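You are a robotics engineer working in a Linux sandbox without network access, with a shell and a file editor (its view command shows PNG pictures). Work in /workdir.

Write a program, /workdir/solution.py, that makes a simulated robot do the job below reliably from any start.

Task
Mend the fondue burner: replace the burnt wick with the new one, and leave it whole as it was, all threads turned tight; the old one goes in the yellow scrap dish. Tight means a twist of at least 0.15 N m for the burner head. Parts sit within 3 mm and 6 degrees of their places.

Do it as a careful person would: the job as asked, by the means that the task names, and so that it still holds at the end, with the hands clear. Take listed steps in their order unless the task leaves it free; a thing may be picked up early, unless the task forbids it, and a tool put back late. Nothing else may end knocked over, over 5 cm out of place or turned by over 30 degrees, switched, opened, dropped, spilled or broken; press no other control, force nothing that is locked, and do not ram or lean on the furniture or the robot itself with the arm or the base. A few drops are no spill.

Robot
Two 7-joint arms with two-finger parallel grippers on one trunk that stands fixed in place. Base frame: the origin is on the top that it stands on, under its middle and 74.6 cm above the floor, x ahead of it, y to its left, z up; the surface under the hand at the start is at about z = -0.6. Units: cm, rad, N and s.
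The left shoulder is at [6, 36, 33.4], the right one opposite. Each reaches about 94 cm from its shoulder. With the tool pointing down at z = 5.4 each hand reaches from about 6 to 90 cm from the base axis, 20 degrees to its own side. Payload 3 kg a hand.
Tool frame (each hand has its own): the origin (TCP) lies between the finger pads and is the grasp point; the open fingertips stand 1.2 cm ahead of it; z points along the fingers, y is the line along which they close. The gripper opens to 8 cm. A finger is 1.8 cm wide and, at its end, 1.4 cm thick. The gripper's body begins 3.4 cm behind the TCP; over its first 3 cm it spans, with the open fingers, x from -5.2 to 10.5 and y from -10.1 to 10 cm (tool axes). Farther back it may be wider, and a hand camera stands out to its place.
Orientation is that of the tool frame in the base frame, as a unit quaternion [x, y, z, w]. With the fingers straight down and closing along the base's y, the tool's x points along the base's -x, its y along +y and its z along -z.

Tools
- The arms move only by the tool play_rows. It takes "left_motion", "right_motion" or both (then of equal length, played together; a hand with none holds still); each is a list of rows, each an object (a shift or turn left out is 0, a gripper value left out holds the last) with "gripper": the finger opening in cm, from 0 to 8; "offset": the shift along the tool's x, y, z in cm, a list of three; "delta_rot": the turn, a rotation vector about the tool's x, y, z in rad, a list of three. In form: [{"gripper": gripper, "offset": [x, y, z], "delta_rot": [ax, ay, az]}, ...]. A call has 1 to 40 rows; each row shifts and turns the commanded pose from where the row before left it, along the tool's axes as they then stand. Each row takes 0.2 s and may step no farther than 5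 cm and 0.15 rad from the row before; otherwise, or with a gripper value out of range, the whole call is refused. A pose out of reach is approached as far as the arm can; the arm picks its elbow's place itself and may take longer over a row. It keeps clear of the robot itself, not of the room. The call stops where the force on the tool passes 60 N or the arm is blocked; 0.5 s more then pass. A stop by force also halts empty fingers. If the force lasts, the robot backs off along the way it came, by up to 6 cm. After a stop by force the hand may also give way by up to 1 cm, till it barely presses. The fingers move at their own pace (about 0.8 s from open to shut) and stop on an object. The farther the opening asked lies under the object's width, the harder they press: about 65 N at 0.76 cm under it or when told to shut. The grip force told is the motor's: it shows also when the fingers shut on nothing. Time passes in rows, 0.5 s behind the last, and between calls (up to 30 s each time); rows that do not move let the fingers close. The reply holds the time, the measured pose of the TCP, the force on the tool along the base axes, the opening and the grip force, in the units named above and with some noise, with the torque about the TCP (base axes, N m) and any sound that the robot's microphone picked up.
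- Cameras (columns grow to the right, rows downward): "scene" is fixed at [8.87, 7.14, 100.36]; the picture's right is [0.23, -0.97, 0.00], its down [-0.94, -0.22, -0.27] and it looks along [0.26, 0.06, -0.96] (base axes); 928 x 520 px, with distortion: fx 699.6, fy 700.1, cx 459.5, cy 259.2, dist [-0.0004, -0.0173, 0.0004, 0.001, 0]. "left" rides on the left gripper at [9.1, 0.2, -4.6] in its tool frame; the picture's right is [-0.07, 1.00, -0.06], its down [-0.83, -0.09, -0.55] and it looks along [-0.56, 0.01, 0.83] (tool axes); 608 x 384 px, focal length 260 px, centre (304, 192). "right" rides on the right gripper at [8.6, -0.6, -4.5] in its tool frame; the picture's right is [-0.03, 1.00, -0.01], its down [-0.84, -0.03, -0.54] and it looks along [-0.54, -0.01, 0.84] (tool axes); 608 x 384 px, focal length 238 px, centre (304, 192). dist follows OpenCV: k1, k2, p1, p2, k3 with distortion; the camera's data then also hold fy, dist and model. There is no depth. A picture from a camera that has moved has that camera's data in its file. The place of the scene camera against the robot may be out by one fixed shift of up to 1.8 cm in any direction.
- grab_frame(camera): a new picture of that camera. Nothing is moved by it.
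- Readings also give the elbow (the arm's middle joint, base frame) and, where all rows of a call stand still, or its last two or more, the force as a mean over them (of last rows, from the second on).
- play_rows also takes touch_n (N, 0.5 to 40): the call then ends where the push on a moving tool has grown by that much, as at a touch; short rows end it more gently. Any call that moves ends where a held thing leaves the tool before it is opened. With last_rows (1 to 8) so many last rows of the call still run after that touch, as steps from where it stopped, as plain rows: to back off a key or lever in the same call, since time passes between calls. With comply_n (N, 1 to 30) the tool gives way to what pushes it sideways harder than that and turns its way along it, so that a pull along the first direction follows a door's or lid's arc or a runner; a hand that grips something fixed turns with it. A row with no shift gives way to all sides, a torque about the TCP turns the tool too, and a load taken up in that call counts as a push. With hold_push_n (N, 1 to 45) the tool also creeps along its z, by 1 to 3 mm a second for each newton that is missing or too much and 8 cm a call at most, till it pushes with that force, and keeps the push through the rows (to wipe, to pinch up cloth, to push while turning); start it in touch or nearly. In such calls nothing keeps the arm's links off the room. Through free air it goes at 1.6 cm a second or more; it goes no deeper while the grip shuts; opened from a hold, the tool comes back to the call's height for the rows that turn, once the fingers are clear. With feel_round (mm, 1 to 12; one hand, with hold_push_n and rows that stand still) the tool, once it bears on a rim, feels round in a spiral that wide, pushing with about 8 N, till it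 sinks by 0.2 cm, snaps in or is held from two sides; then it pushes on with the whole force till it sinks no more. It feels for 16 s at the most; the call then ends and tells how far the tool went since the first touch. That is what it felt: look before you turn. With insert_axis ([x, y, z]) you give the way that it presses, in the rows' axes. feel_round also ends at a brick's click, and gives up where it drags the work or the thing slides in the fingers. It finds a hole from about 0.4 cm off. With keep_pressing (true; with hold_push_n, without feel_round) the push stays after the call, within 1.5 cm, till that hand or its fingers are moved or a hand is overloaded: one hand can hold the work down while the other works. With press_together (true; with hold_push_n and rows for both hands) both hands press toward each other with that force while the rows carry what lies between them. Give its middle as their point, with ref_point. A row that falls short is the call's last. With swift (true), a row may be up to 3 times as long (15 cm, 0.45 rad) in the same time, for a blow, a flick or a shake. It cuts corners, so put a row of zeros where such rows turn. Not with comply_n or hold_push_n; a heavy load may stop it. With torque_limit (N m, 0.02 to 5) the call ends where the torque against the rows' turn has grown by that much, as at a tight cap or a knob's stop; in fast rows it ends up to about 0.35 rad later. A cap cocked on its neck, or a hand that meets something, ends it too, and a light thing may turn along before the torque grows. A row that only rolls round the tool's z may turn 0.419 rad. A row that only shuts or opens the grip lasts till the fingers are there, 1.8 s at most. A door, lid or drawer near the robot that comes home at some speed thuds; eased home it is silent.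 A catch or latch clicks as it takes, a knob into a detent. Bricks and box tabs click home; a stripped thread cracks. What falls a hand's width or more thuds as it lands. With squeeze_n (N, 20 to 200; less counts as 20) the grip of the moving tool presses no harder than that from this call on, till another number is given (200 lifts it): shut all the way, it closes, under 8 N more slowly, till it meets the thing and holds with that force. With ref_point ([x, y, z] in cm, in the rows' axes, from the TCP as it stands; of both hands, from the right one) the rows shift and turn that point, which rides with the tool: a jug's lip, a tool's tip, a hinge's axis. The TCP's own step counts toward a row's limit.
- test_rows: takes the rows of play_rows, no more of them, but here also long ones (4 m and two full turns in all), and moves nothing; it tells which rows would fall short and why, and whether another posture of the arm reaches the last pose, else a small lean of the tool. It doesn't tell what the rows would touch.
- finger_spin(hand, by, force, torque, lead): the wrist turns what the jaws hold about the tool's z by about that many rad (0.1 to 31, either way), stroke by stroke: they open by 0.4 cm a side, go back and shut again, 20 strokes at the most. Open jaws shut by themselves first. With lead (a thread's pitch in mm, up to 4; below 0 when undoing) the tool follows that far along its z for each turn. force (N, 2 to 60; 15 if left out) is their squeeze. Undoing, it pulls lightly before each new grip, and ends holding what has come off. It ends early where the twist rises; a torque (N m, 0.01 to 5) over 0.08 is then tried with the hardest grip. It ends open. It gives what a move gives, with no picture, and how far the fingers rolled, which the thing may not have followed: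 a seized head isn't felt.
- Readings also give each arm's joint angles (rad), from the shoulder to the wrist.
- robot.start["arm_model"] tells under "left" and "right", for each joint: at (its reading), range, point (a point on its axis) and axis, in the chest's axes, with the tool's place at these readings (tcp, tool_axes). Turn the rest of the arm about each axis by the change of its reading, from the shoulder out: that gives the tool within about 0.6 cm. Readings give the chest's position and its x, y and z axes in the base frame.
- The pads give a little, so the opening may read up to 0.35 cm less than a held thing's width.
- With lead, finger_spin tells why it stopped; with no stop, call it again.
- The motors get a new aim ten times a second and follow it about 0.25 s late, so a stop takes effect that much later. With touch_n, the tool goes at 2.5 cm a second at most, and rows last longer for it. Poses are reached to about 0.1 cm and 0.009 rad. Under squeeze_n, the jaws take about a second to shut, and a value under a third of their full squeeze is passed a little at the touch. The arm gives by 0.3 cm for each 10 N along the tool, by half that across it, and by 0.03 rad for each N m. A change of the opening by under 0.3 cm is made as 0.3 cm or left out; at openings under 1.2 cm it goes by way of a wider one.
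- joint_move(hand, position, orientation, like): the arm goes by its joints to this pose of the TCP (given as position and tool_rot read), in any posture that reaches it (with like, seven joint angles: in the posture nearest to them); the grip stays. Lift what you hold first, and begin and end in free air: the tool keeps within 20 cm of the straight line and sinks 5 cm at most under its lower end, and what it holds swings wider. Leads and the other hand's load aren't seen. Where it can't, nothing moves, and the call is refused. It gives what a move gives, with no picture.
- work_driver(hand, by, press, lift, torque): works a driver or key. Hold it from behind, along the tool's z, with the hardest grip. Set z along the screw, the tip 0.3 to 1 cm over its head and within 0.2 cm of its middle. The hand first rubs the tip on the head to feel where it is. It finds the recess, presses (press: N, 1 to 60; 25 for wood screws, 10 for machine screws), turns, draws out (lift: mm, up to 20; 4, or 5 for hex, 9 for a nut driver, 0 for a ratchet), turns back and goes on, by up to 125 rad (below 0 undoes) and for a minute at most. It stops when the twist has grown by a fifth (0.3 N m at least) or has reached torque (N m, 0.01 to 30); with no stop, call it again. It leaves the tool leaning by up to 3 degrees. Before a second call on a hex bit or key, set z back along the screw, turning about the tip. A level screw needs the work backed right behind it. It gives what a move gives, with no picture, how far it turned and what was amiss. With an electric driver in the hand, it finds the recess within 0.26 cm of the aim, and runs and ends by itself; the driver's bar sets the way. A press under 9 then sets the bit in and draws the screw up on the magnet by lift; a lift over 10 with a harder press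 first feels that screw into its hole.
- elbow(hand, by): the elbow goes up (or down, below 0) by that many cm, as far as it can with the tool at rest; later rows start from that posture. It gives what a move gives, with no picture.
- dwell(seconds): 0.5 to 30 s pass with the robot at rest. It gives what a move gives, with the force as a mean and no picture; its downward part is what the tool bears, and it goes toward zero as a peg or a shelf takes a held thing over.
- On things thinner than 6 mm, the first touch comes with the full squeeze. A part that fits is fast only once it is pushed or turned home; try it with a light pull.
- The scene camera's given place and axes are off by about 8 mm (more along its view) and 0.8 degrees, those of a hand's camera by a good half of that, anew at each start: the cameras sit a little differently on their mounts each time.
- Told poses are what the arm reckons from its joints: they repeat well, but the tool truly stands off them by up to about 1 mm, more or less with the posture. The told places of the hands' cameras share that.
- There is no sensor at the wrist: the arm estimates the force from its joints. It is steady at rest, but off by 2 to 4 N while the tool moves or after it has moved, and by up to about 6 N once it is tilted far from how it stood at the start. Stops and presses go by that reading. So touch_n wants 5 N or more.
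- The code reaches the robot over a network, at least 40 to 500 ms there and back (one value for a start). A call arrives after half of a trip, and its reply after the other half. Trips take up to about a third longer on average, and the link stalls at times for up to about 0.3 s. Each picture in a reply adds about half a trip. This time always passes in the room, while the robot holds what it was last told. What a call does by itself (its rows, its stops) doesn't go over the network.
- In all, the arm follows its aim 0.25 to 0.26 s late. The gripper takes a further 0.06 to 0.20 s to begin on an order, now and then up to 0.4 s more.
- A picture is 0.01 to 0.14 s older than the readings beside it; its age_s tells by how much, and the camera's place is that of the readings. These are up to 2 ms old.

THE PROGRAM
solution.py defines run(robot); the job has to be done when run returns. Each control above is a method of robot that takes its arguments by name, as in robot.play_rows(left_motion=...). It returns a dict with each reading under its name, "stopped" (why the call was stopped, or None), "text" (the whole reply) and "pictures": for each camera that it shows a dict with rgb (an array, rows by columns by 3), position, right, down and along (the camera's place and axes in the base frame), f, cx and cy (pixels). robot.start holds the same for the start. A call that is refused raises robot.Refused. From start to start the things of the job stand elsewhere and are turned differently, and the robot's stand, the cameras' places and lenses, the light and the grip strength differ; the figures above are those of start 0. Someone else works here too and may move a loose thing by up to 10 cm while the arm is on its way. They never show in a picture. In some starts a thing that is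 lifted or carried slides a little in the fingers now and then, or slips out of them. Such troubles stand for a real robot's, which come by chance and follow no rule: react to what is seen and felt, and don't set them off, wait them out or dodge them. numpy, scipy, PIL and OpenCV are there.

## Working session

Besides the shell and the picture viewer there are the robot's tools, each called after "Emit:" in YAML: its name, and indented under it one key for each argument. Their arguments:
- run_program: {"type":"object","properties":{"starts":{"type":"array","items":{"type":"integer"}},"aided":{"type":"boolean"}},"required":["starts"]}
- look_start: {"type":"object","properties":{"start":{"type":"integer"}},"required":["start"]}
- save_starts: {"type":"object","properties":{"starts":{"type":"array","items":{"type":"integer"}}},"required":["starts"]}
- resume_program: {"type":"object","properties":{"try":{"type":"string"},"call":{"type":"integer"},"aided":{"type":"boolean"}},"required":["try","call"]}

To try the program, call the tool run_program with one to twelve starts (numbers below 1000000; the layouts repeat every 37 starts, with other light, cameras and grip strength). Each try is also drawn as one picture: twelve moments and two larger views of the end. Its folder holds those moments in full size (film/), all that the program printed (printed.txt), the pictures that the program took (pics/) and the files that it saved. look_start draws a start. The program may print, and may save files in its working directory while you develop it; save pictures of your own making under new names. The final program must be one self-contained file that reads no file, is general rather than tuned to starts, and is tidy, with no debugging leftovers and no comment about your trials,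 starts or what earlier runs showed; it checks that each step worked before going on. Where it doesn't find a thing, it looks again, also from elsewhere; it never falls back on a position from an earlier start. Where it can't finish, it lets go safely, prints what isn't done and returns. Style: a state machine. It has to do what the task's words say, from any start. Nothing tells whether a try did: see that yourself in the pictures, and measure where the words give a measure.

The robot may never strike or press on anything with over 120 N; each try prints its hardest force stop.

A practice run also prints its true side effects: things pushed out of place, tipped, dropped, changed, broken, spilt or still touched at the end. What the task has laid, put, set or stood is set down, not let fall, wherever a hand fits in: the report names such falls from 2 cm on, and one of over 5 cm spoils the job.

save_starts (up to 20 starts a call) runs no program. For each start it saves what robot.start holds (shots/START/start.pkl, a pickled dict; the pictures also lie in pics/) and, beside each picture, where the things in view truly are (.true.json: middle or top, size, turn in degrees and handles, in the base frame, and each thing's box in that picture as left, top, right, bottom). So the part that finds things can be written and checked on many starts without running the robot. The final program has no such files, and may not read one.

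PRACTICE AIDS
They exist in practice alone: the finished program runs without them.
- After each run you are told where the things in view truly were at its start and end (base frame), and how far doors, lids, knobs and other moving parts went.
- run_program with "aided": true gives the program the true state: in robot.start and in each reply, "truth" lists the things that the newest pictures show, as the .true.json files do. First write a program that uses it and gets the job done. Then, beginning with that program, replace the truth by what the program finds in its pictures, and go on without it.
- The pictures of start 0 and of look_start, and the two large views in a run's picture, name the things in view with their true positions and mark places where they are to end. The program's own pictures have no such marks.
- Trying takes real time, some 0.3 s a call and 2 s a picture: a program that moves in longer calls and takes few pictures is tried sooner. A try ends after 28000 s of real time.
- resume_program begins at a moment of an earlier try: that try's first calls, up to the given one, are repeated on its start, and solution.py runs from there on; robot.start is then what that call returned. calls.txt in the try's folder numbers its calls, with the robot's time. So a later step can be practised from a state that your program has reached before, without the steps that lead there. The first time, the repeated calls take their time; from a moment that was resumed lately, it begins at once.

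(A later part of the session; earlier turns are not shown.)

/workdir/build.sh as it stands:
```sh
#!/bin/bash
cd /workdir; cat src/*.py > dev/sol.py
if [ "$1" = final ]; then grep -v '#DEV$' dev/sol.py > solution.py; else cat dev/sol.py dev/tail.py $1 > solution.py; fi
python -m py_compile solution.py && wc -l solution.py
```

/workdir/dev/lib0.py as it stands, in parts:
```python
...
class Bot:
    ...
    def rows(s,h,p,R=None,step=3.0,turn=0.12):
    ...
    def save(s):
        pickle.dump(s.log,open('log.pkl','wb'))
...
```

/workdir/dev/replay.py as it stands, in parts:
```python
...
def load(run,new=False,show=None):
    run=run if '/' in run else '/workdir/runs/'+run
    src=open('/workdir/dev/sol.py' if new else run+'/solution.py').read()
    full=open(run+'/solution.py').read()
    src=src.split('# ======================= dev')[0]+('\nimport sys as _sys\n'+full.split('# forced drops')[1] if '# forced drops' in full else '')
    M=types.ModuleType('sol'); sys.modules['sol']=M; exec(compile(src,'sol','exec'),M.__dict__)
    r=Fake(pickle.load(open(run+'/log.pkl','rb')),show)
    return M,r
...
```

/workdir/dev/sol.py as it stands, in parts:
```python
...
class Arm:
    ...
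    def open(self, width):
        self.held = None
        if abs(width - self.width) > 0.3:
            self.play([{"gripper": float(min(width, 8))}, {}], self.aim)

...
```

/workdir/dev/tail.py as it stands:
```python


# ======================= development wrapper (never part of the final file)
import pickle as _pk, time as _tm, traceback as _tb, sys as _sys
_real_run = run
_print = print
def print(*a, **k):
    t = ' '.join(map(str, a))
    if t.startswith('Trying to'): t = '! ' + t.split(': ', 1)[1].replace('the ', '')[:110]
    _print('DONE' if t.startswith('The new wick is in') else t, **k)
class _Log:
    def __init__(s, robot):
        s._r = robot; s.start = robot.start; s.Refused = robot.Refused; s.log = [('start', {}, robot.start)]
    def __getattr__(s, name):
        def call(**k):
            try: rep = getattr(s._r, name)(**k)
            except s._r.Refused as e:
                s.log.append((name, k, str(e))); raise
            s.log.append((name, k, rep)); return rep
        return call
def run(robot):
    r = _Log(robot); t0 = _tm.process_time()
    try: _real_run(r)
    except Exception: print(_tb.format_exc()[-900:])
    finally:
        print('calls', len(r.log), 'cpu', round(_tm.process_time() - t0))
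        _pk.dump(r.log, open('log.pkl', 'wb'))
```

```bash
cd /workdir; cp solution.py dev/final_v6.py; awk '{print $4}' runs/051_start141/calls.txt | sort | uniq -c; grep -n joint_move runs/051_start141/calls.txt; sed -n 150,260p runs/051_start141/calls.txt | tr '\n' ';'; cat dev/replay.py | head -60; cat dev/turn.py
```

```text
     48 grab_frame
      1 joint_move
   1170 play_rows
     48 test_rows
813:813 1765.3 s joint_move
150 307.7 s play_rows;151 309.8 s play_rows;152 311.1 s play_rows;153 315.9 s play_rows;154 316.8 s play_rows;155 318.5 s play_rows;156 319.6 s play_rows;157 321.0 s play_rows;158 323.1 s play_rows;159 325.3 s play_rows;160 330.2 s play_rows;161 332.4 s play_rows;162 334.5 s play_rows;163 335.8 s play_rows;164 340.5 s play_rows;165 341.6 s play_rows;166 343.3 s play_rows;167 344.4 s play_rows;168 346.0 s play_rows;169 348.2 s play_rows;170 350.3 s play_rows;171 355.2 s play_rows;172 357.4 s play_rows;173 359.5 s play_rows;174 360.9 s play_rows;175 365.6 s play_rows;176 366.5 s play_rows;177 368.3 s play_rows;178 369.4 s play_rows;179 370.8 s play_rows;180 373.0 s play_rows;181 375.1 s play_rows;182 380.0 s play_rows;183 382.2 s play_rows;184 384.3 s play_rows;185 386.5 s play_rows;186 387.9 s play_rows;187 392.6 s play_rows;188 393.5 s play_rows;189 395.5 s play_rows;190 396.6 s play_rows;191 397.9 s play_rows;192 400.1 s play_rows;193 402.2 s play_rows;194 404.4 s play_rows;195 409.3 s play_rows;196 411.6 s play_rows;197 413.8 s play_rows;198 415.9 s play_rows;199 417.2 s play_rows;200 421.9 s play_rows;201 422.8 s play_rows;202 424.7 s play_rows;203 425.8 s play_rows;204 427.3 s play_rows;205 429.5 s play_rows;206 431.6 s play_rows;207 433.7 s play_rows;208 438.6 s play_rows;209 440.8 s play_rows;210 442.9 s play_rows;211 445.0 s play_rows;212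 446.4 s play_rows;213 451.1 s play_rows;214 452.0 s play_rows;215 454.1 s play_rows;216 455.3 s play_rows;217 456.8 s play_rows;218 458.9 s play_rows;219 461.1 s play_rows;220 466.0 s play_rows;221 468.2 s play_rows;222 470.4 s play_rows;223 471.7 s play_rows;224 476.5 s play_rows;225 477.4 s play_rows;226 479.2 s play_rows;227 480.3 s play_rows;228 481.8 s play_rows;229 483.9 s play_rows;230 486.1 s play_rows;231 491.0 s play_rows;232 493.2 s play_rows;233 495.3 s play_rows;234 497.4 s play_rows;235 498.7 s play_rows;236 500.7 s play_rows;237 501.1 s test_rows;238 503.7 s play_rows;239 503.9 s grab_frame;240 505.4 s test_rows;241 508.8 s play_rows;242 509.0 s grab_frame;243 510.6 s test_rows;244 512.4 s play_rows;245 514.9 s play_rows;246 517.5 s play_rows;247 518.6 s play_rows;248 519.9 s play_rows;249 521.2 s play_rows;250 525.1 s play_rows;251 526.1 s play_rows;252 528.3 s play_rows;253 529.4 s play_rows;254 530.9 s play_rows;255 533.2 s play_rows;256 535.3 s play_rows;257 537.5 s play_rows;258 542.4 s play_rows;259 544.5 s play_rows;260 546.6 s play_rows;"""replay.py RUN [-c] [-new] [-m] : replays a try's log through its own program (or the new one)"""
import sys,pickle,types,inspect,numpy as np,cv2,copy,os
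np.set_printoptions(suppress=True,precision=2,linewidth=200)
NAMES={'snuffer':'snuffer'}
class End(BaseException): pass
class Fake:
    class Refused(Exception): pass
    def __init__(s,log,show):
        s.log=log; s.i=0; s.upto=9999; s.start=log[0][2]; s.truth={}; s.fresh={}; s.show=show; s.note(s.start)
    def note(s,rep):
        if rep.get('truth') is not None and rep.get('pictures'):
            s.fresh={t['name']:t for t in rep['truth']}; s.truth.update(s.fresh)
    def __getattr__(s,name):
        def call(**k):
            s.i+=1
            if s.i>=len(s.log) or s.i>s.upto: raise End('log ends')
            n,kk,rep=s.log[s.i]
            if n!=name: raise End(f'diverged at {s.i}: {name} for {n}')
            if isinstance(rep,str): print(s.i,name,'REFUSED',rep[:150]); raise s.Refused(rep)
            s.note(rep)
            if s.show and s.show[0]<=s.i<=s.show[1]:
                who='<'.join(f.function for f in inspect.stack(0)[1:7] if f.function not in('_dropping_follow','play','follow','run','<module>','main'))
                h=kk.get('hand') or ('left' if 'left_motion' in kk else 'right')
                if name=='grab_frame': print(s.i,'grab',kk['camera'],who)
                elif name=='test_rows':
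                    if 'short' in rep['text']: print(s.i,'test',h,rep['text'][:170].replace('\n',' '))
                else:
                    extra=[l for l in rep['text'].split('\n') if not l.startswith(('left_','right_','chest','t:','stopped','left joints allow','right joints allow','stops so far'))]
                    print(s.i,'t%.0f'%rep['t'],h[0],who[:38],rep[h+'_position'],'F',rep[h+'_ft_force'],'Tz',rep[h+'_wrist_torque'][2],'w',rep[h+'_width'],'j3,7',rep[h+'_joint angles'][2],rep[h+'_joint angles'][6],(rep['stopped'] or '').replace('stopped in ','').replace('the force on the tool changed by as much as was asked; the commanded pose now lies on the row','TOUCH#').split('#')[0][:150],str(extra)[:200] if extra else '')
            return rep
        return call
def true_middle(M,th):
    c=np.array(th['centre'],float)
    if th['name']=='pot support' and th['tilt']<10: c-=1.1*M.heading(np.radians(th['yaw']+90))
    return c
def err(M,r,name,body):
    th=r.fresh.get(name) or r.truth.get(name) or (r.truth.get('burner head') if name=='burner stand' else None)
    if not th: return '?'
    s='err %s tilt %.0f/%.0f'%(body.middle-true_middle(M,th),np.degrees(M.tilt_of(body.pose)),th['tilt'])
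    p=M.KINDS[name].period
    if p: s+=' yaw %.1f'%np.degrees(M.wrap(M.bearing(body.pose[:3,0])-np.radians(th['yaw']+90),p))
    return s+('' if name in r.fresh else ' (old)')
def overlay(M,view,body,others,z=2):
    im=cv2.resize((view.rgb[...,::-1]*255).astype(np.uint8),None,fx=z,fy=z,interpolation=cv2.INTER_CUBIC)
    P,u,n,c=M.outline(view,view.camera,body,others)[:4]
    if len(u):
        o,s=M.edges_across(view,u,n,c,4); ok=(s*np.exp(-0.5*(o/0.8)**2)).sum(1)>0.2
        for a,k in zip(u,ok): cv2.circle(im,(int(round((a[0]+.5)*z-.5)),int(round((a[1]+.5)*z-.5))),1,(255,255,0) if k else (255,0,255),-1)
    return im
def load(run,new=False,show=None):
    run=run if '/' in run else '/workdir/runs/'+run
    src=open('/workdir/dev/sol.py' if new else run+'/solution.py').read()
    full=open(run+'/solution.py').read()
    src=src.split('# ======================= dev')[0]+('\nimport sys as _sys\n'+full.split('# forced drops')[1] if '# forced drops' in full else '')
    M=types.ModuleType('sol'); sys.modules['sol']=M; exec(compile(src,'sol','exec'),M.__dict__)
    r=Fake(pickle.load(open(run+'/log.pkl','rb')),show)
    return M,r
def main():
    a=sys.argv[2:]
    opt=lambda k,d=None:[int(x) for x in a[a.index(k)+1].split(',')] if k in a else d

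# pretends that the stand has turned
_survey = Job.survey
def _turned_survey(self):
    state = _survey(self); self.stand_yaw += 0.7 * (-1) ** int(np.asarray(self.hands.robot.start['pictures']['scene']['rgb'], np.int64).sum())
    return state
Job.survey = _turned_survey
```

View /workdir/runs/051_start141/film/11_2779s.png

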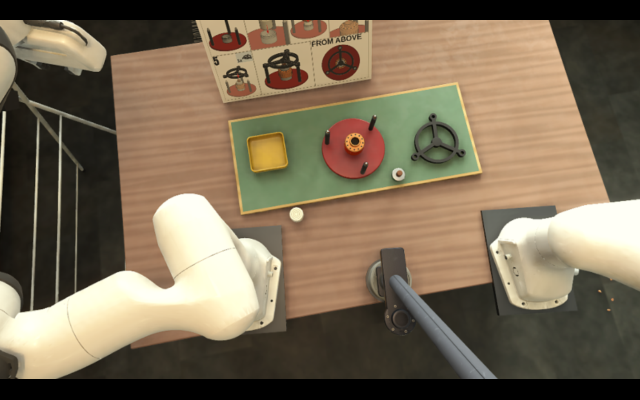

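```bash
cd /workdir; cat > dev/short.py <<'EOF'

TRIES_PER_STATE = 3
EOF
./build.sh dev/short.py
```

```text
1862 solution.py
```

Emit:
run_program:
  starts: [141]
  aided: true

```text
start 141: the program ran to its end; ended at 1018 s after 471 calls; force stops 0; side effects: none; picture: runs/052_start141/film.png
truly, at the start (base frame, cm): new wick middle [18.0, 21.9, 0.8], turned 67.0 degrees; snuffer middle [35.5, 5.6, 7.5], turned -84.0 degrees; pot support middle [36.7, 5.7, 9.9], turned -84.0 degrees; burner head middle [35.5, 5.6, 5.0], turned -84.0 degrees; yellow scrap dish top [35.2, 28.5, 0.9], turned -84.0 degrees; fondue burner leaflet middle [62.7, 20.4, 12.6], turned -84.0 degrees; burner stand middle [35.5, 5.6, 5.4], turned -84.0 degrees; green work board middle [35.5, 5.6, -0.1], turned -84.0 degrees; scrap dish middle [35.2, 28.5, 1.5], turned 96.0 degrees
truly, at the end (base frame, cm): new wick middle [18.0, 21.9, 0.8], turned 67.0 degrees; snuffer middle [26.5, -5.6, 1.9], turned -69.0 degrees; pot support middle [35.9, -16.8, 1.1], turned -90.0 degrees; burner head middle [35.6, 5.6, 5.0], turned -71.0 degrees; burnt wick middle [35.5, 5.6, 3.9], turned -77.0 degrees; yellow scrap dish top [35.2, 28.5, 0.9], turned -84.0 degrees
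! burner head has not come up its thread.
! burner head has not come up its thread.
! burner head has not come up its thread.
Not done: unscrew the burner head; put the burnt wick in the scrap dish; put the new wick in; screw the burner head on; tighten the burner head; put the snuffer back; put the pot support back; turn the burner back to how it stood; look the work over; take the hands away.
calls 472 cpu 52
```

```bash
cd /workdir && python dev/replay.py 052_start141 -c 126,245 2>&1 | cut -c1-170
```

```text
127 t262 l move<travel<look_at<look_for [35.57, 5.74, 19.99] F [-0.4, 0.3, 1.6] Tz 0.07 w 3.57 j3,7 0.407 -0.679  
128 grab left look<look<look_at<look_for<find<loosen_head
130 t265 l move<travel<look_at<look_for [35.73, 5.47, 20.02] F [-1.1, 0.2, 1.9] Tz -0.06 w 3.57 j3,7 0.41 -0.668  
131 grab left look<look<look_at<look_for<find<grasp
133 t270 l move<travel<hover_over<grasp [35.67, 5.45, 11.49] F [-2.0, -0.1, 0.2] Tz 0.08 w 3.57 j3,7 0.391 -0.796  
134 grab left look<look<grasp<pick_up<remove_head
136 t274 l move<travel<hover_over<grasp [35.73, 5.4, 11.49] F [-2.0, 0.1, 0.5] Tz 0.06 w 3.57 j3,7 0.393 -0.803  
137 t276 l feel_to<close_on<grasp<pick_up [35.74, 5.4, 8.17] F [-1.1, 0.3, 1.3] Tz 0.17 w 3.57 j3,7 0.339 -0.712  
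138 t279 l feel_to<close_on<grasp<pick_up [35.78, 5.45, 7.37] F [-1.3, 0.1, 1.4] Tz 0.06 w 3.57 j3,7 0.319 -0.691 row 11 (left hand): TOUCH 
139 t280 l move<close_on<grasp<pick_up [35.78, 5.41, 7.49] F [-1.5, 0.1, 0.7] Tz -0.1 w 3.57 j3,7 0.323 -0.695  
140 t282 l shut<close_on<grasp<pick_up<remove_hea [35.77, 5.41, 7.49] F [-1.9, 0.0, 0.7] Tz -0.11 w 2.62 j3,7 0.323 -0.695  
141 t283 l open<shift_grip<unscrew<pick_up<remove [35.77, 5.41, 7.49] F [-1.4, 0.0, 1.0] Tz -0.11 w 3.82 j3,7 0.323 -0.695  
142 t286 l move<shift_grip<unscrew<pick_up [35.8, 5.48, 7.76] F [-1.7, -0.9, 1.1] Tz 0.21 w 3.82 j3,7 0.538 -1.723  
143 t287 l feel_to<close_on<shift_grip<unscrew [35.8, 5.45, 7.77] F [-1.4, -0.5, 0.9] Tz 0.14 w 3.82 j3,7 0.532 -1.712  
144 t289 l feel_to<close_on<shift_grip<unscrew [35.81, 5.4, 7.37] F [-1.2, 0.2, 2.1] Tz 0.16 w 3.82 j3,7 0.517 -1.696 row 7 (left hand): TOUCH 
145 t290 l move<close_on<shift_grip<unscrew [35.72, 5.43, 7.46] F [-1.3, -0.2, 1.8] Tz 0.17 w 3.82 j3,7 0.52 -1.698  
146 t292 l shut<close_on<shift_grip<unscrew<pick_ [35.73, 5.41, 7.47] F [-1.1, -1.0, 2.0] Tz 0.22 w 2.59 j3,7 0.52 -1.698  
147 t294 l bear<unscrew<pick_up<remove_head [35.74, 5.4, 7.46] F [-6.0, 4.1, 21.5] Tz 0.21 w 2.59 j3,7 0.52 -1.698  
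148 t296 l bear<unscrew<pick_up<remove_head [35.74, 5.41, 7.46] F [-7.1, 5.5, 27.7] Tz 0.19 w 2.59 j3,7 0.52 -1.696  
149 t301 l roll<unscrew<pick_up<remove_head [35.92, 5.37, 7.43] F [1.3, -0.2, 16.4] Tz -0.44 w 2.6 j3,7 0.077 0.442  
150 t303 l bear<unscrew<pick_up<remove_head [35.9, 5.39, 7.44] F [2.7, -0.9, 8.8] Tz -0.32 w 2.6 j3,7 0.075 0.449  
151 t305 l bear<unscrew<pick_up<remove_head [35.9, 5.39, 7.45] F [1.8, -2.3, 3.9] Tz -0.15 w 2.6 j3,7 0.077 0.45  
152 t306 l open<shift_grip<unscrew<pick_up<remove [35.78, 5.42, 7.36] F [-0.3, 0.3, 3.1] Tz 0.01 w 3.81 j3,7 0.082 0.447  
153 t311 l move<shift_grip<unscrew<pick_up [35.66, 5.53, 7.64] F [-0.4, 1.0, 1.4] Tz 0.18 w 3.79 j3,7 0.487 -1.752  
154 t312 l feel_to<close_on<shift_grip<unscrew [35.66, 5.53, 7.64] F [-0.3, 1.0, 1.6] Tz 0.16 w 3.79 j3,7 0.487 -1.751  
155 t314 l feel_to<close_on<shift_grip<unscrew [35.68, 5.42, 7.37] F [0.0, 1.0, 2.8] Tz 0.08 w 3.79 j3,7 0.476 -1.738 row 6 (left hand): TOUCH 
156 t315 l move<close_on<shift_grip<unscrew [35.68, 5.42, 7.48] F [-0.1, 1.2, 2.2] Tz -0.06 w 3.79 j3,7 0.482 -1.742  
157 t316 l shut<close_on<shift_grip<unscrew<pick_ [35.68, 5.39, 7.48] F [0.3, 0.4, 2.2] Tz -0.07 w 2.62 j3,7 0.482 -1.742  
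158 t319 l bear<unscrew<pick_up<remove_head [35.69, 5.39, 7.48] F [-4.8, 2.5, 20.8] Tz -0.01 w 2.62 j3,7 0.482 -1.742  
159 t321 l bear<unscrew<pick_up<remove_head [35.7, 5.39, 7.48] F [-7.2, 4.8, 30.0] Tz 0.03 w 2.62 j3,7 0.48 -1.738  
160 t326 l roll<unscrew<pick_up<remove_head [35.82, 5.34, 7.37] F [2.8, 1.0, 16.2] Tz -0.49 w 2.58 j3,7 0.035 0.41  
161 t328 l bear<unscrew<pick_up<remove_head [35.77, 5.35, 7.37] F [4.2, -1.4, 8.1] Tz -0.1 w 2.58 j3,7 0.037 0.417  
162 t330 l bear<unscrew<pick_up<remove_head [35.77, 5.37, 7.36] F [2.6, -2.7, 3.5] Tz -0.06 w 2.58 j3,7 0.037 0.419  
163 t331 l open<shift_grip<unscrew<pick_up<remove [35.67, 5.44, 7.35] F [0.6, -1.6, 4.1] Tz 0.15 w 3.77 j3,7 0.035 0.426  
164 t336 l move<shift_grip<unscrew<pick_up [35.72, 5.4, 7.59] F [0.2, -0.2, 1.4] Tz 0.19 w 3.77 j3,7 0.429 -1.777  
165 t337 l feel_to<close_on<shift_grip<unscrew [35.72, 5.39, 7.59] F [0.0, -0.2, 1.3] Tz 0.18 w 3.77 j3,7 0.429 -1.775  
166 t339 l feel_to<close_on<shift_grip<unscrew [35.67, 5.42, 7.37] F [0.5, 0.0, 2.5] Tz 0.12 w 3.77 j3,7 0.424 -1.768 row 4 (left hand): TOUCH 
167 t340 l move<close_on<shift_grip<unscrew [35.67, 5.42, 7.46] F [0.0, -0.3, 1.6] Tz 0.09 w 3.77 j3,7 0.426 -1.772  
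168 t341 l shut<close_on<shift_grip<unscrew<pick_ [35.67, 5.42, 7.46] F [0.1, -0.2, 1.8] Tz 0.09 w 2.63 j3,7 0.426 -1.772  
169 t343 l bear<unscrew<pick_up<remove_head [35.67, 5.42, 7.45] F [-4.9, 4.6, 20.1] Tz 0.1 w 2.63 j3,7 0.428 -1.77  
170 t345 l bear<unscrew<pick_up<remove_head [35.68, 5.41, 7.45] F [-6.3, 5.9, 26.2] Tz 0.1 w 2.63 j3,7 0.426 -1.768  
171 t348 l bear<unscrew<pick_up<remove_head [35.68, 5.41, 7.45] F [-7.8, 7.2, 32.3] Tz 0.1 w 2.63 j3,7 0.426 -1.766  
172 t352 l roll<unscrew<pick_up<remove_head [35.81, 5.29, 7.44] F [0.6, 0.3, 18.6] Tz -0.45 w 2.63 j3,7 -0.021 0.386  
173 t355 l bear<unscrew<pick_up<remove_head [35.79, 5.31, 7.44] F [3.1, 0.5, 11.2] Tz -0.23 w 2.63 j3,7 -0.026 0.4  
174 t357 l bear<unscrew<pick_up<remove_head [35.77, 5.33, 7.46] F [1.8, -0.7, 6.8] Tz 0.06 w 2.63 j3,7 -0.028 0.41  
175 t359 l bear<unscrew<pick_up<remove_head [35.75, 5.35, 7.47] F [2.5, -1.5, 4.3] Tz 0.1 w 2.63 j3,7 -0.031 0.415  
176 t360 l open<shift_grip<unscrew<pick_up<remove [35.66, 5.49, 7.39] F [-0.1, 0.7, 2.5] Tz 0.28 w 3.84 j3,7 -0.012 0.386  
177 t365 l move<shift_grip<unscrew<pick_up [35.64, 5.46, 7.69] F [-1.1, -0.2, 0.1] Tz 0.07 w 3.84 j3,7 0.38 -1.82  
178 t366 l feel_to<close_on<shift_grip<unscrew [35.65, 5.47, 7.69] F [-1.0, -0.2, 0.1] Tz 0.07 w 3.84 j3,7 0.38 -1.819  
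179 t368 l feel_to<close_on<shift_grip<unscrew [35.67, 5.46, 7.38] F [-1.1, -0.3, 1.0] Tz 0.13 w 3.84 j3,7 0.372 -1.808 row 6 (left hand): TOUCH 
180 t369 l move<close_on<shift_grip<unscrew [35.67, 5.46, 7.46] F [-1.0, 0.0, 0.2] Tz 0.05 w 3.84 j3,7 0.375 -1.812  
181 t370 l shut<close_on<shift_grip<unscrew<pick_ [35.68, 5.45, 7.46] F [-0.9, -0.3, 0.7] Tz 0.04 w 2.58 j3,7 0.375 -1.812  
182 t373 l bear<unscrew<pick_up<remove_head [35.68, 5.44, 7.46] F [-6.4, 5.4, 21.6] Tz 0.03 w 2.58 j3,7 0.377 -1.812  
183 t375 l bear<unscrew<pick_up<remove_head [35.68, 5.44, 7.46] F [-7.2, 6.1, 24.8] Tz 0.05 w 2.58 j3,7 0.375 -1.812  
184 t377 l bear<unscrew<pick_up<remove_head [35.69, 5.44, 7.46] F [-8.8, 7.5, 30.9] Tz 0.06 w 2.58 j3,7 0.377 -1.812  
185 t382 l roll<unscrew<pick_up<remove_head [35.94, 5.27, 7.42] F [1.7, 0.0, 20.5] Tz -0.58 w 2.58 j3,7 -0.066 0.344  
186 t384 l bear<unscrew<pick_up<remove_head [35.9, 5.31, 7.42] F [1.3, -2.6, 10.4] Tz -0.34 w 2.58 j3,7 -0.066 0.353  
187 t386 l bear<unscrew<pick_up<remove_head [35.84, 5.33, 7.43] F [2.7, -1.4, 5.6] Tz -0.11 w 2.58 j3,7 -0.068 0.358  
188 t388 l bear<unscrew<pick_up<remove_head [35.78, 5.39, 7.44] F [2.4, -1.3, 3.4] Tz -0.04 w 2.58 j3,7 -0.068 0.36  
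189 t390 l open<shift_grip<unscrew<pick_up<remove [35.68, 5.48, 7.4] F [-0.6, 0.2, 1.8] Tz 0.19 w 3.77 j3,7 -0.059 0.349  
190 t394 l move<shift_grip<unscrew<pick_up [35.69, 5.48, 7.62] F [-0.5, 0.0, 0.6] Tz 0.02 w 3.77 j3,7 0.326 -1.841  
191 t396 l feel_to<close_on<shift_grip<unscrew [35.68, 5.47, 7.62] F [-0.6, 0.0, 0.5] Tz 0.01 w 3.77 j3,7 0.325 -1.84  
192 t397 l feel_to<close_on<shift_grip<unscrew [35.68, 5.46, 7.37] F [-0.9, -0.2, 1.4] Tz 0.07 w 3.77 j3,7 0.318 -1.831 row 6 (left hand): TOUCH 
193 t398 l move<close_on<shift_grip<unscrew [35.69, 5.47, 7.45] F [-1.0, 0.2, 0.9] Tz 0.06 w 3.77 j3,7 0.321 -1.833  
194 t400 l shut<close_on<shift_grip<unscrew<pick_ [35.7, 5.45, 7.46] F [-1.0, -0.3, 1.0] Tz 0.02 w 2.63 j3,7 0.321 -1.833  
195 t402 l bear<unscrew<pick_up<remove_head [35.7, 5.45, 7.45] F [-5.8, 4.4, 18.6] Tz 0.02 w 2.63 j3,7 0.321 -1.831  
196 t404 l bear<unscrew<pick_up<remove_head [35.7, 5.44, 7.45] F [-8.0, 6.7, 27.2] Tz 0.03 w 2.63 j3,7 0.319 -1.829  
197 t409 l roll<unscrew<pick_up<remove_head [35.88, 5.31, 7.47] F [-2.0, 0.6, 17.1] Tz -0.43 w 2.63 j3,7 -0.112 0.335  
198 t411 l bear<unscrew<pick_up<remove_head [35.87, 5.31, 7.48] F [0.3, 0.7, 10.1] Tz -0.43 w 2.63 j3,7 -0.113 0.34  
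199 t413 l bear<unscrew<pick_up<remove_head [35.83, 5.35, 7.48] F [0.7, -0.5, 4.9] Tz -0.22 w 2.63 j3,7 -0.113 0.347  
200 t415 l open<shift_grip<unscrew<pick_up<remove [35.83, 5.35, 7.47] F [-2.4, 0.8, 0.7] Tz -0.04 w 3.84 j3,7 -0.115 0.347  
201 t420 l move<shift_grip<unscrew<pick_up [35.63, 5.56, 7.57] F [-0.6, 0.6, 2.2] Tz 0.25 w 3.84 j3,7 0.339 -1.84  
202 t421 l feel_to<close_on<shift_grip<unscrew [35.63, 5.57, 7.57] F [-0.8, 0.8, 2.2] Tz 0.24 w 3.84 j3,7 0.339 -1.838  
203 t423 l feel_to<close_on<shift_grip<unscrew [35.65, 5.56, 7.36] F [-1.1, 0.8, 3.2] Tz 0.27 w 3.84 j3,7 0.333 -1.833 row 5 (left hand): TOUCH 
204 t424 l move<close_on<shift_grip<unscrew [35.65, 5.56, 7.46] F [-0.4, 0.9, 2.0] Tz 0.13 w 3.84 j3,7 0.337 -1.834  
205 t425 l shut<close_on<shift_grip<unscrew<pick_ [35.66, 5.54, 7.47] F [-0.3, -0.1, 2.2] Tz 0.17 w 2.58 j3,7 0.337 -1.834  
206 t427 l bear<unscrew<pick_up<remove_head [35.67, 5.54, 7.47] F [-4.9, 5.0, 19.8] Tz 0.18 w 2.58 j3,7 0.337 -1.834  
207 t430 l bear<unscrew<pick_up<remove_head [35.67, 5.53, 7.47] F [-7.3, 7.1, 28.7] Tz 0.17 w 2.58 j3,7 0.339 -1.833  
208 t434 l roll<unscrew<pick_up<remove_head [35.8, 5.36, 7.46] F [-0.8, 0.4, 16.7] Tz -0.16 w 2.58 j3,7 -0.096 0.347  
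209 t437 l bear<unscrew<pick_up<remove_head [35.72, 5.44, 7.47] F [-0.8, -1.0, 8.7] Tz -0.02 w 2.58 j3,7 -0.096 0.353  
210 t439 l bear<unscrew<pick_up<remove_head [35.71, 5.44, 7.47] F [-0.6, -1.9, 6.1] Tz 0.03 w 2.58 j3,7 -0.098 0.358  
211 t441 l bear<unscrew<pick_up<remove_head [35.7, 5.44, 7.48] F [-0.1, -2.8, 3.6] Tz 0.06 w 2.58 j3,7 -0.096 0.356  
212 t442 l open<shift_grip<unscrew<pick_up<remove [35.66, 5.56, 7.41] F [-1.3, 0.5, 1.3] Tz 0.09 w 3.77 j3,7 -0.089 0.344  
213 t447 l move<shift_grip<unscrew<pick_up [35.66, 5.52, 7.66] F [-1.6, -0.7, 1.2] Tz 0.09 w 3.77 j3,7 0.295 -1.866  
214 t448 l feel_to<close_on<shift_grip<unscrew [35.65, 5.5, 7.67] F [-1.6, -0.6, 1.3] Tz 0.08 w 3.77 j3,7 0.295 -1.864  
215 t450 l feel_to<close_on<shift_grip<unscrew [35.71, 5.47, 7.37] F [-1.0, -0.4, 1.9] Tz 0.15 w 3.77 j3,7 0.29 -1.857 row 7 (left hand): TOUCH 
216 t451 l move<close_on<shift_grip<unscrew [35.7, 5.5, 7.47] F [-0.7, -0.6, 0.8] Tz 0.01 w 3.77 j3,7 0.291 -1.861  
217 t452 l shut<close_on<shift_grip<unscrew<pick_ [35.7, 5.5, 7.47] F [-0.7, -0.5, 0.9] Tz 0.0 w 2.63 j3,7 0.291 -1.861  
218 t454 l bear<unscrew<pick_up<remove_head [35.71, 5.5, 7.47] F [-5.4, 3.7, 18.4] Tz 0.0 w 2.63 j3,7 0.291 -1.859  
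219 t457 l bear<unscrew<pick_up<remove_head [35.71, 5.5, 7.47] F [-7.7, 5.9, 26.8] Tz 0.0 w 2.63 j3,7 0.291 -1.857  
220 t459 l bear<unscrew<pick_up<remove_head [35.71, 5.49, 7.47] F [-8.5, 6.6, 29.5] Tz 0.0 w 2.63 j3,7 0.291 -1.855  
221 t464 l roll<unscrew<pick_up<remove_head [35.87, 5.23, 7.45] F [-1.2, -2.0, 19.5] Tz -0.46 w 2.63 j3,7 -0.136 0.314  
222 t466 l bear<unscrew<pick_up<remove_head [35.85, 5.24, 7.45] F [0.5, -2.3, 10.0] Tz -0.31 w 2.63 j3,7 -0.136 0.321  
223 t468 l bear<unscrew<pick_up<remove_head [35.83, 5.27, 7.45] F [1.0, -2.6, 7.4] Tz -0.16 w 2.63 j3,7 -0.136 0.323  
224 t470 l bear<unscrew<pick_up<remove_head [35.8, 5.32, 7.46] F [0.5, -1.7, 2.6] Tz -0.11 w 2.63 j3,7 -0.136 0.326  
225 t472 l open<shift_grip<unscrew<pick_up<remove [35.69, 5.49, 7.38] F [-2.1, -0.1, 1.7] Tz 0.18 w 3.82 j3,7 -0.129 0.312  
226 t476 l move<shift_grip<unscrew<pick_up [35.7, 5.51, 7.69] F [-1.1, 1.0, 1.8] Tz 0.19 w 3.84 j3,7 0.246 -1.873  
227 t477 l feel_to<close_on<shift_grip<unscrew [35.7, 5.5, 7.69] F [-1.1, 1.1, 1.9] Tz 0.19 w 3.84 j3,7 0.246 -1.873  
228 t479 l feel_to<close_on<shift_grip<unscrew [35.71, 5.49, 7.37] F [-1.5, 0.5, 1.9] Tz -0.01 w 3.84 j3,7 0.241 -1.866 row 5 (left hand): TOUCH 
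229 t480 l move<close_on<shift_grip<unscrew [35.71, 5.49, 7.45] F [-1.3, 0.5, 1.2] Tz 0.0 w 3.84 j3,7 0.243 -1.868  
230 t481 l shut<close_on<shift_grip<unscrew<pick_ [35.71, 5.48, 7.46] F [-1.2, -0.2, 1.3] Tz -0.02 w 2.59 j3,7 0.244 -1.876  
231 t484 l bear<unscrew<pick_up<remove_head [35.71, 5.47, 7.46] F [-5.5, 4.8, 18.3] Tz 0.01 w 2.59 j3,7 0.244 -1.874  
232 t486 l bear<unscrew<pick_up<remove_head [35.72, 5.47, 7.46] F [-7.5, 6.8, 27.2] Tz 0.03 w 2.59 j3,7 0.246 -1.873  
233 t491 l roll<unscrew<pick_up<remove_head [35.9, 5.34, 7.44] F [-0.2, 3.0, 19.0] Tz -0.32 w 2.58 j3,7 -0.209 0.265  
234 t493 l bear<unscrew<pick_up<remove_head [35.87, 5.36, 7.44] F [0.9, 0.6, 8.2] Tz -0.09 w 2.58 j3,7 -0.209 0.272  
235 t495 l bear<unscrew<pick_up<remove_head [35.82, 5.36, 7.45] F [1.6, -0.2, 5.5] Tz 0.03 w 2.58 j3,7 -0.209 0.276  
236 t497 l bear<unscrew<pick_up<remove_head [35.75, 5.48, 7.44] F [-0.1, -0.5, 1.7] Tz 0.15 w 2.58 j3,7 -0.213 0.288  
   >>> 236 Trying to unscrew the burner head: the burner head has not come up its thread.
237 t498 l open<back_away<safely [35.72, 5.51, 7.4] F [-1.9, 1.0, 2.0] Tz 0.09 w 3.57 j3,7 -0.213 0.288  
238 t500 l move<back_away<safely [35.68, 5.5, 10.62] F [-1.0, 0.2, 1.6] Tz -0.02 w 3.57 j3,7 -0.25 0.347  
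240 t503 l move<travel<look_at<look_for [35.78, 5.31, 20.06] F [-0.6, -0.3, 1.0] Tz 0.05 w 3.57 j3,7 -0.264 -0.197  
241 grab left look<look<look_at<look_for<find<grasp
243 t508 l move<travel<hover_over<grasp [35.78, 5.55, 11.46] F [-1.0, 0.7, 1.7] Tz 0.03 w 3.57 j3,7 -0.239 -0.173  
244 grab left look<look<grasp<pick_up<remove_head
log ends
```

```bash
cd /workdir && python dev/replay.py 052_start141 -c 108,128 2>&1 | cut -c1-170; python - <<'EOF'
import pickle
log=pickle.load(open('runs/052_start141/log.pkl','rb'))
for i,(n,k,r) in enumerate(log):
    if isinstance(r,dict) and r.get('pictures') and r.get('truth') is not None and i>90:
        print(i,[(t['name'],t['centre'],t['yaw']) for t in r['truth'] if t['name'] in('burner head','burnt wick','burner stand')])
for i in (149,160,236,300,400,470):
    r=log[i][2]; print(i, r.get('left_joint angles'), r.get('left_elbow'))
print(log[149][2]['text'])
EOF
grep -n "HEAD:" -A3 src/b_things.py; grep -n "squeeze" src/*.py
```

```text
109 t228 l move<travel<hover_over<grasp [35.58, 5.65, 11.53] F [0.0, -0.1, 1.5] Tz 0.11 w 3.78 j3,7 0.572 -1.114  
110 t230 l feel_to<close_on<grasp<loosen_head [35.58, 5.65, 8.15] F [0.5, -0.7, 1.2] Tz 0.09 w 3.78 j3,7 0.476 -0.967  
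111 t233 l feel_to<close_on<grasp<loosen_head [35.63, 5.69, 7.38] F [-0.8, -0.5, 2.0] Tz -0.06 w 3.78 j3,7 0.449 -0.939 row 10 (left hand): TOUCH 
112 t234 l move<close_on<grasp<loosen_head [35.65, 5.68, 7.47] F [-0.6, -0.7, 1.4] Tz -0.09 w 3.78 j3,7 0.452 -0.942  
113 t235 l shut<close_on<grasp<loosen_head [35.63, 5.68, 7.46] F [-1.1, -0.6, 1.4] Tz -0.11 w 2.63 j3,7 0.452 -0.942  
114 t238 l bear<loosen_head [35.64, 5.68, 7.46] F [-5.6, 4.0, 20.4] Tz -0.11 w 2.63 j3,7 0.452 -0.942  
115 t240 l bear<loosen_head [35.64, 5.67, 7.46] F [-6.9, 5.6, 26.6] Tz -0.1 w 2.63 j3,7 0.454 -0.942  
116 t242 l bear<loosen_head [35.64, 5.67, 7.46] F [-8.3, 7.1, 32.9] Tz -0.1 w 2.63 j3,7 0.454 -0.942  
117 t244 l roll<loosen_head [35.7, 5.54, 7.37] F [-3.8, 5.0, 28.0] Tz -0.72 w 2.59 j3,7 0.414 -0.759  
118 t246 l roll<loosen_head [35.74, 5.51, 7.33] F [-1.2, 1.2, 26.3] Tz -0.59 w 2.58 j3,7 0.372 -0.56  
119 t248 l bear<loosen_head [35.74, 5.51, 7.33] F [-1.8, 2.1, 29.4] Tz -0.62 w 2.58 j3,7 0.372 -0.559  
120 t250 l roll<loosen_head [35.74, 5.46, 7.34] F [-2.7, 2.0, 27.9] Tz -0.75 w 2.58 j3,7 0.325 -0.353  
121 t252 l bear<loosen_head [35.71, 5.49, 7.34] F [-2.3, -1.4, 11.5] Tz -0.32 w 2.58 j3,7 0.321 -0.339  
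122 t254 l bear<loosen_head [35.7, 5.54, 7.34] F [-0.6, -1.0, 6.1] Tz 0.04 w 2.58 j3,7 0.318 -0.332  
123 t256 l bear<loosen_head [35.69, 5.55, 7.34] F [0.0, -1.9, 3.6] Tz 0.09 w 2.58 j3,7 0.318 -0.328  
124 t258 l open<let_go<loosen_head [35.71, 5.63, 7.39] F [0.0, -0.1, 4.0] Tz 0.3 w 3.54 j3,7 0.318 -0.33  
125 t260 l move<let_go<loosen_head [35.58, 5.68, 11.28] F [-0.5, 0.5, 0.8] Tz 0.07 w 3.57 j3,7 0.398 -0.44  
127 t262 l move<travel<look_at<look_for [35.57, 5.74, 19.99] F [-0.4, 0.3, 1.6] Tz 0.07 w 3.57 j3,7 0.407 -0.679  
128 grab left look<look<look_at<look_for<find<loosen_head
log ends
91 [('burner head', [35.5, 5.6, 5.0], -84.0), ('burnt wick', [35.5, 5.6, 3.9], -84.0), ('burner stand', [35.5, 5.6, 5.4], -84.0)]
94 [('burner head', [35.5, 5.6, 5.0], -84.0), ('burner stand', [35.5, 5.6, 5.4], -84.0)]
103 [('burner head', [35.5, 5.6, 5.0], -84.0), ('burnt wick', [35.5, 5.6, 3.9], -84.0), ('burner stand', [35.5, 5.6, 5.4], -84.0)]
107 [('burner head', [35.5, 5.6, 5.0], -84.0), ('burnt wick', [35.5, 5.6, 3.9], -84.0), ('burner stand', [35.5, 5.6, 5.4], -84.0)]
128 [('burner head', [35.7, 5.3, 5.0], -60.0), ('burnt wick', [35.7, 5.3, 3.9], -66.0), ('burner stand', [35.7, 5.3, 5.4], -65.0)]
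131 [('burner head', [35.7, 5.3, 5.0], -60.0), ('burnt wick', [35.7, 5.3, 3.9], -66.0), ('burner stand', [35.7, 5.3, 5.4], -65.0)]
134 [('burner head', [35.7, 5.3, 5.0], -60.0), ('burnt wick', [35.7, 5.3, 3.9], -66.0), ('burner stand', [35.7, 5.3, 5.4], -65.0)]
241 [('burner head', [35.7, 5.5, 5.0], -68.0), ('burnt wick', [35.7, 5.4, 3.9], -73.0), ('burner stand', [35.7, 5.5, 5.4], -73.0)]
244 [('burner head', [35.7, 5.5, 5.0], -68.0), ('burnt wick', [35.7, 5.4, 3.9], -73.0), ('burner stand', [35.7, 5.5, 5.4], -73.0)]
353 [('burner head', [35.8, 5.5, 5.0], -69.0), ('burnt wick', [35.7, 5.4, 3.9], -74.0), ('burner stand', [35.8, 5.5, 5.4], -74.0)]
357 [('burner head', [35.8, 5.5, 5.0], -69.0), ('burnt wick', [35.7, 5.4, 3.9], -74.0), ('burner stand', [35.8, 5.5, 5.4], -74.0)]
149 [0.709, 0.22, 0.077, 2.627, -0.072, 0.293, 0.442] [16.9, 25.8, 62.42]
160 [0.757, 0.22, 0.035, 2.63, -0.033, 0.286, 0.41] [16.59, 25.48, 62.38]
236 [1.044, 0.222, -0.213, 2.628, 0.157, 0.3, 0.288] [15.01, 24.09, 62.51]
300 [0.85, 0.206, -0.047, 2.639, 0.017, 0.302, -2.011] [15.9, 25.29, 62.7]
400 [0.827, -1.127, -0.848, 2.271, -0.761, 1.752, -0.045] [-7.21, 59.5, 51.9]
470 [0.824, -1.124, -0.846, 2.272, -0.759, 1.749, -0.049] [-7.21, 59.4, 51.99]
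t: 300.8
left_position: [35.92, 5.37, 7.43]
left_tool_rot: [0.203, 0.979, 0.001, 0.002]
left_ft_force: [1.3, -0.2, 16.4]
left_wrist_torque: [0.34, -0.44, -0.44]
left_width: 2.6
left_grip_force: 48.4
left_joint angles: [0.709, 0.22, 0.077, 2.627, -0.072, 0.293, 0.442]
left_elbow: [16.9, 25.8, 62.42]
right_position: [38.15, -55.89, 43.98]
right_tool_rot: [-0.124, 0.992, -0.001, 0.0]
right_ft_force: [-1.2, -0.3, -0.5]
right_wrist_torque: [0.04, -0.1, 0.12]
right_width: 7.99
right_grip_force: 0.0
right_joint angles: [-0.031, -0.637, -0.403, 2.344, -0.241, 1.398, -0.567]
right_elbow: [-6.8, -38.81, 63.31]
left joints allow a turn about the tool's z of: [4.887, -2.443]
chest position: [0.01, -0.01, 33.39]
chest axes: [[1.0, 0.0, 0.0002], [0.0, 1.0, 0.0], [-0.0002, 0.0, 1.0]]
44:    HEAD: Kind(Shape(Tube(Colour.COPPER, 2.485, 0, 2.735, 2.1), Tube(Colour.COPPER, 2.3, 2.6, 2.955),
45-                     Tube(Colour.COPPER, 1.29, 2.8, 3.49), Tube(Colour.COPPER, 1.05, 3.4, 3.7, 1.01)),
46-               period=0, seat=2.48, grip=(0, 0, 4.22), width=2.52, opening=3.8, squeeze=200),
47-    OLD_WICK: wick(Colour.BLACK),
src/b_things.py:19:Kind = namedtuple("Kind", "shape period seat grip width opening squeeze two_way", defaults=(None,) * 5 + (False,))
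src/b_things.py:28:                period=0, seat=1.91, grip=(0, 0, 2.95), width=3.33, opening=4.8, squeeze=20, two_way=True)
src/b_things.py:40:                  period=THIRD, seat=8.49, grip=(2.6, 0, 1.35), width=0.93, opening=2.6, squeeze=200),
src/b_things.py:43:                  period=0, seat=5.43, grip=(0, 0, 2.78), width=1.31, opening=3.2, squeeze=30),
src/b_things.py:46:               period=0, seat=2.48, grip=(0, 0, 4.22), width=2.52, opening=3.8, squeeze=200),
src/e_arm.py:162:    def shut(self, squeeze):
src/e_arm.py:163:        self.play([{"gripper": 0}, {}], self.aim, squeeze_n=squeeze)
src/f_handling.py:370:        arm.shut(kind.squeeze)
```

```bash
cd /workdir && cat dev/twists.py; ls runs/*/log.pkl | wc -l; du -sh runs; df -h . | tail -1
```

```text
import pickle,glob,numpy as np,sys
from scipy.spatial.transform import Rotation as R
for f in sorted(sum([glob.glob(f'runs/{p}_*/log.pkl') for p in sys.argv[1:]],[])):
    L=pickle.load(open(f,'rb')); i=0
    def tw(r,h): z=R.from_quat(r[h+'_tool_rot']).as_matrix()[:,2]; return -np.dot(r[h+'_wrist_torque'],z),-np.dot(r[h+'_ft_force'],z)
    while i<len(L):
        if L[i][0]=='dwell':
            h='left' if 'left_motion' in L[i+8][1] else 'right'; s=np.mean([tw(l[2],h)[0] for l in L[i:i+8]]); i+=8; T=[]
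            while i<len(L) and L[i][0]=='play_rows' and 'gripper' not in L[i][1][h+'_motion'][0]:
                if len(L[i][1][h+'_motion'])==1: T.append(tw(L[i][2],h))
                i+=1
            T=np.array(T); t=T[:,0]-s
            print(f[5:-8],len(t),'push %.0f..%.0f'%(T[0,1],T[-1,1]),' '.join('%.0f'%(100*t[k:k+5].mean()) for k in range(0,len(t),5)))
        i+=1
108
8.3G	runs
/dev/vda        252G   12G   70G  14% /
```

```bash
cd /workdir && python - <<'EOF'
from PIL import Image
fs=['04_517s','05_713s','06_981s','07_1211s','08_1655s','09_2257s','10_2503s','11_2779s']
W=Image.new('RGB',(4*320,2*260))
for i,f in enumerate(fs):
    im=Image.open(f'runs/051_start141/film/{f}.png').crop((275,80,435,210)).resize((320,260),Image.LANCZOS)
    W.paste(im,(i%4*320,i//4*260))
W.save('dev/tmp141.png')
EOF
```

```text
(no output)
```

View /workdir/dev/tmp141.png

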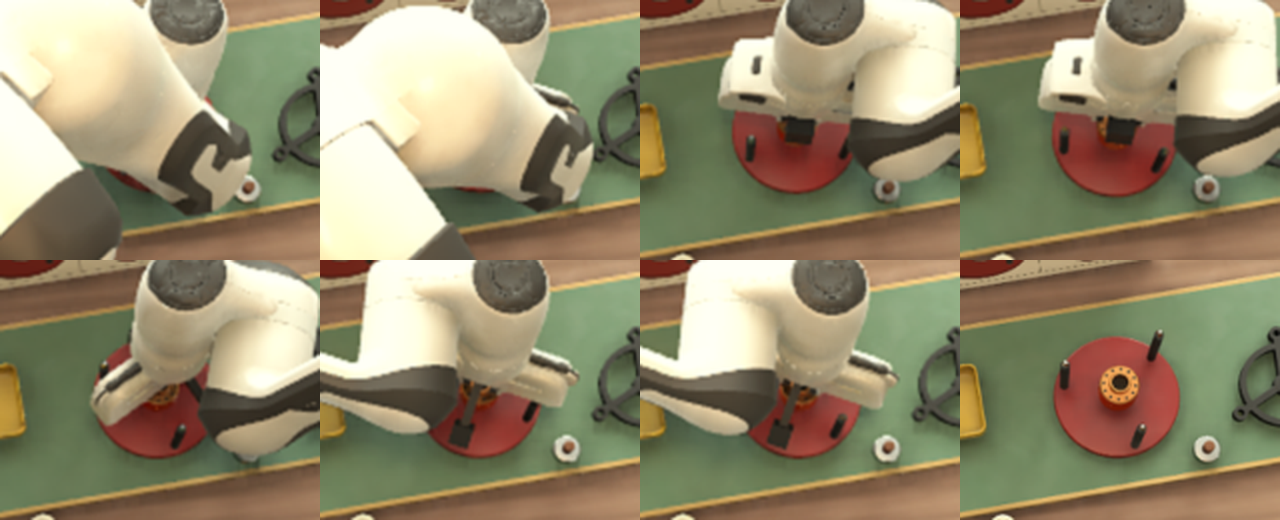

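```bash
cd /workdir && cat > dev/loosen.py <<'EOF'
import pickle,glob,numpy as np,sys
from scipy.spatial.transform import Rotation as R
def tw(r,h): z=R.from_quat(r[h+'_tool_rot']).as_matrix()[:,2]; return -np.dot(r[h+'_wrist_torque'],z),-np.dot(r[h+'_ft_force'],z)
for f in sorted(sum([glob.glob(f'runs/{p}_*/log.pkl') for p in sys.argv[1:]],[])):
    L=pickle.load(open(f,'rb')); out=[]; strokes=[]; g=None
    for i,(n,k,r) in enumerate(L):
        if n!='play_rows' or not isinstance(r,dict): continue
        h='left' if 'left_motion' in k else 'right'; rows=k[h+'_motion']
        if len(rows)>1 and all(x==rows[0] for x in rows) and 'delta_rot' in rows[0] and rows[0]['delta_rot'][:2]==[0,0]:
            a=rows[0]['delta_rot'][2]*len(rows)
            if abs(a+0.23)<0.01: out.append('%.0f/%.0f'%(-100*tw(r,h)[0],tw(r,h)[1])); g=r[h+'_grip_force']
            if abs(a+2.4)<0.01: strokes.append('%.0f/%.0f'%(-100*tw(r,h)[0],tw(r,h)[1]))
    print(f[5:-8],g,' '.join(out[:6]),'|',len(strokes),' '.join(strokes[:3]))
EOF
python dev/loosen.py '04[0-9]' '05[0-9]' 03[6-9]
```

```text
036_start1 31.2 46/24 20/31 1/29 | 6 16/26 10/17 13/19
036_start101 37.8 37/24 39/32 5/31 | 5 -8/23 2/16 -18/15
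036_start11 31.9 12/30 4/33 -9/32 | 4 17/17 10/14 -9/17
036_start33 32.0 36/31 20/30 -5/30 | 4 2/25 3/8 -1/8
036_start57 47.0 29/26 11/31 4/29 | 4 13/25 14/20 14/17
036_start7 60.2 33/31 27/33 19/31 | 5 30/20 19/12 16/14
037_start102 63.5 12/28 64/27 27/33 | 6 -9/16 -6/19 2/18
037_start103 41.3 28/30 16/27 -3/27 | 5 -17/23 17/17 4/16
037_start104 43.5 4/32 -3/31 -7/32 | 4 -5/30 1/21 -4/14
037_start105 56.6 17/30 16/31 25/32 | 5 7/27 20/18 -8/23
037_start106 35.0 10/27 -1/28 -6/27 | 5 -11/14 -2/13 -17/14
037_start107 34.5 31/25 21/29 -4/29 | 4 10/34 6/26 6/25
037_start108 46.0 21/28 2/28 -0/29 | 4 13/24 8/18 -2/16
037_start109 34.1 31/30 15/30 24/29 | 4 34/27 21/16 27/14
037_start110 36.2 16/29 5/29 2/28 | 5 5/24 9/17 -6/14
037_start111 61.0 3/25 67/26 30/32 | 5 12/22 10/16 2/17
037_start112 41.4 21/28 47/27 24/29 | 6 20/25 11/16 3/15
037_start113 55.2 32/26 20/31 13/32 | 4 11/14 17/20 7/16
040_start105 56.9 9/26 9/27 13/34 | 5 23/16 12/14 7/13
040_start109 34.1 22/30 21/30 33/28 | 4 23/24 29/16 23/16
040_start114 63.6 24/28 20/28 9/29 | 5 8/29 22/17 16/20
040_start115 46.2 30/27 9/32 10/32 | 5 16/22 11/26 20/18
040_start116 61.9 26/31 26/30 5/29 | 5 1/22 10/22 7/14
040_start117 41.8 35/33 19/31 12/32 | 6 10/15 8/15 26/15
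040_start118 35.1 32/26 6/30 0/29 | 5 -2/25 -2/15 -16/13
040_start119 59.1 21/28 4/28 25/26 | 5 9/20 14/21 19/12
040_start120 48.8 22/28 50/28 17/26 | 5 23/24 16/15 11/12
040_start121 60.1 6/29 -9/31 -8/31 | 5 -9/24 -3/14 -0/17
040_start122 59.3 15/32 47/28 12/29 | 4 8/24 -8/16 1/16
040_start123 63.3 48/25 14/29 14/29 | 5 22/22 24/27 5/18
045_start14 33.9 11/26 15/27 6/30 | 4 -1/26 1/15 11/14
045_start2 34.3 13/28 14/29 -4/29 | 4 0/25 12/17 13/16
045_start20 52.2 17/27 19/29 6/29 | 5 15/24 21/11 9/15
045_start26 34.8 24/33 15/34 -8/37 | 5 5/40 2/23 7/21
045_start31 None  | 0 
045_start9 41.5 23/26 2/33 20/32 | 5 12/23 23/12 18/16
048_start11 31.7 10/31 6/29 24/28 | 4 2/24 6/16 -4/14
048_start26 34.8 25/31 27/31 17/31 | 5 16/23 4/16 15/14
048_start31 29.9 18/29 3/30 1/30 | 5 5/21 24/15 16/17
048_start7 60.1 43/28 14/25 34/32 | 5 27/25 23/25 24/14
049_start124 59.9 29/27 5/31 10/31 | 4 -2/16 14/17 23/19
049_start125 46.0 37/28 18/25 -4/32 | 4 -10/26 9/18 1/18
049_start126 39.8 5/29 8/28 6/29 | 4 -2/26 5/15 5/12
049_start127 41.6 21/29 17/29 1/27 | 4 9/23 5/15 15/13
049_start128 56.0 9/28 -4/29 3/30 | 4 3/26 -1/15 4/18
049_start129 64.0 20/29 1/29 -1/28 | 4 -3/15 -1/16 -13/14
049_start130 33.6 29/28 4/28 -0/27 | 5 7/27 9/16 10/17
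049_start131 33.4 56/25 37/28 10/28 | 6 15/25 11/24 14/13
049_start132 45.3 32/28 9/29 5/27 | 4 15/21 -4/16 -5/14
049_start133 41.9 45/27 15/32 -7/31 | 4 -10/22 -1/23 -7/17
049_start134 39.2 -5/28 5/28 -5/28 | 4 5/25 -3/13 -6/16
049_start135 67.0 19/32 1/32 18/31 | 5 19/25 9/27 1/20
050_start16 None  | 0 
050_start18 None  | 0 
050_start19 None  | 0 
050_start20 None  | 0 
050_start26 None  | 0 
050_start9 None  | 0 
052_start141 48.3 72/28 59/26 75/28 | 24 44/16 49/16 45/19
```

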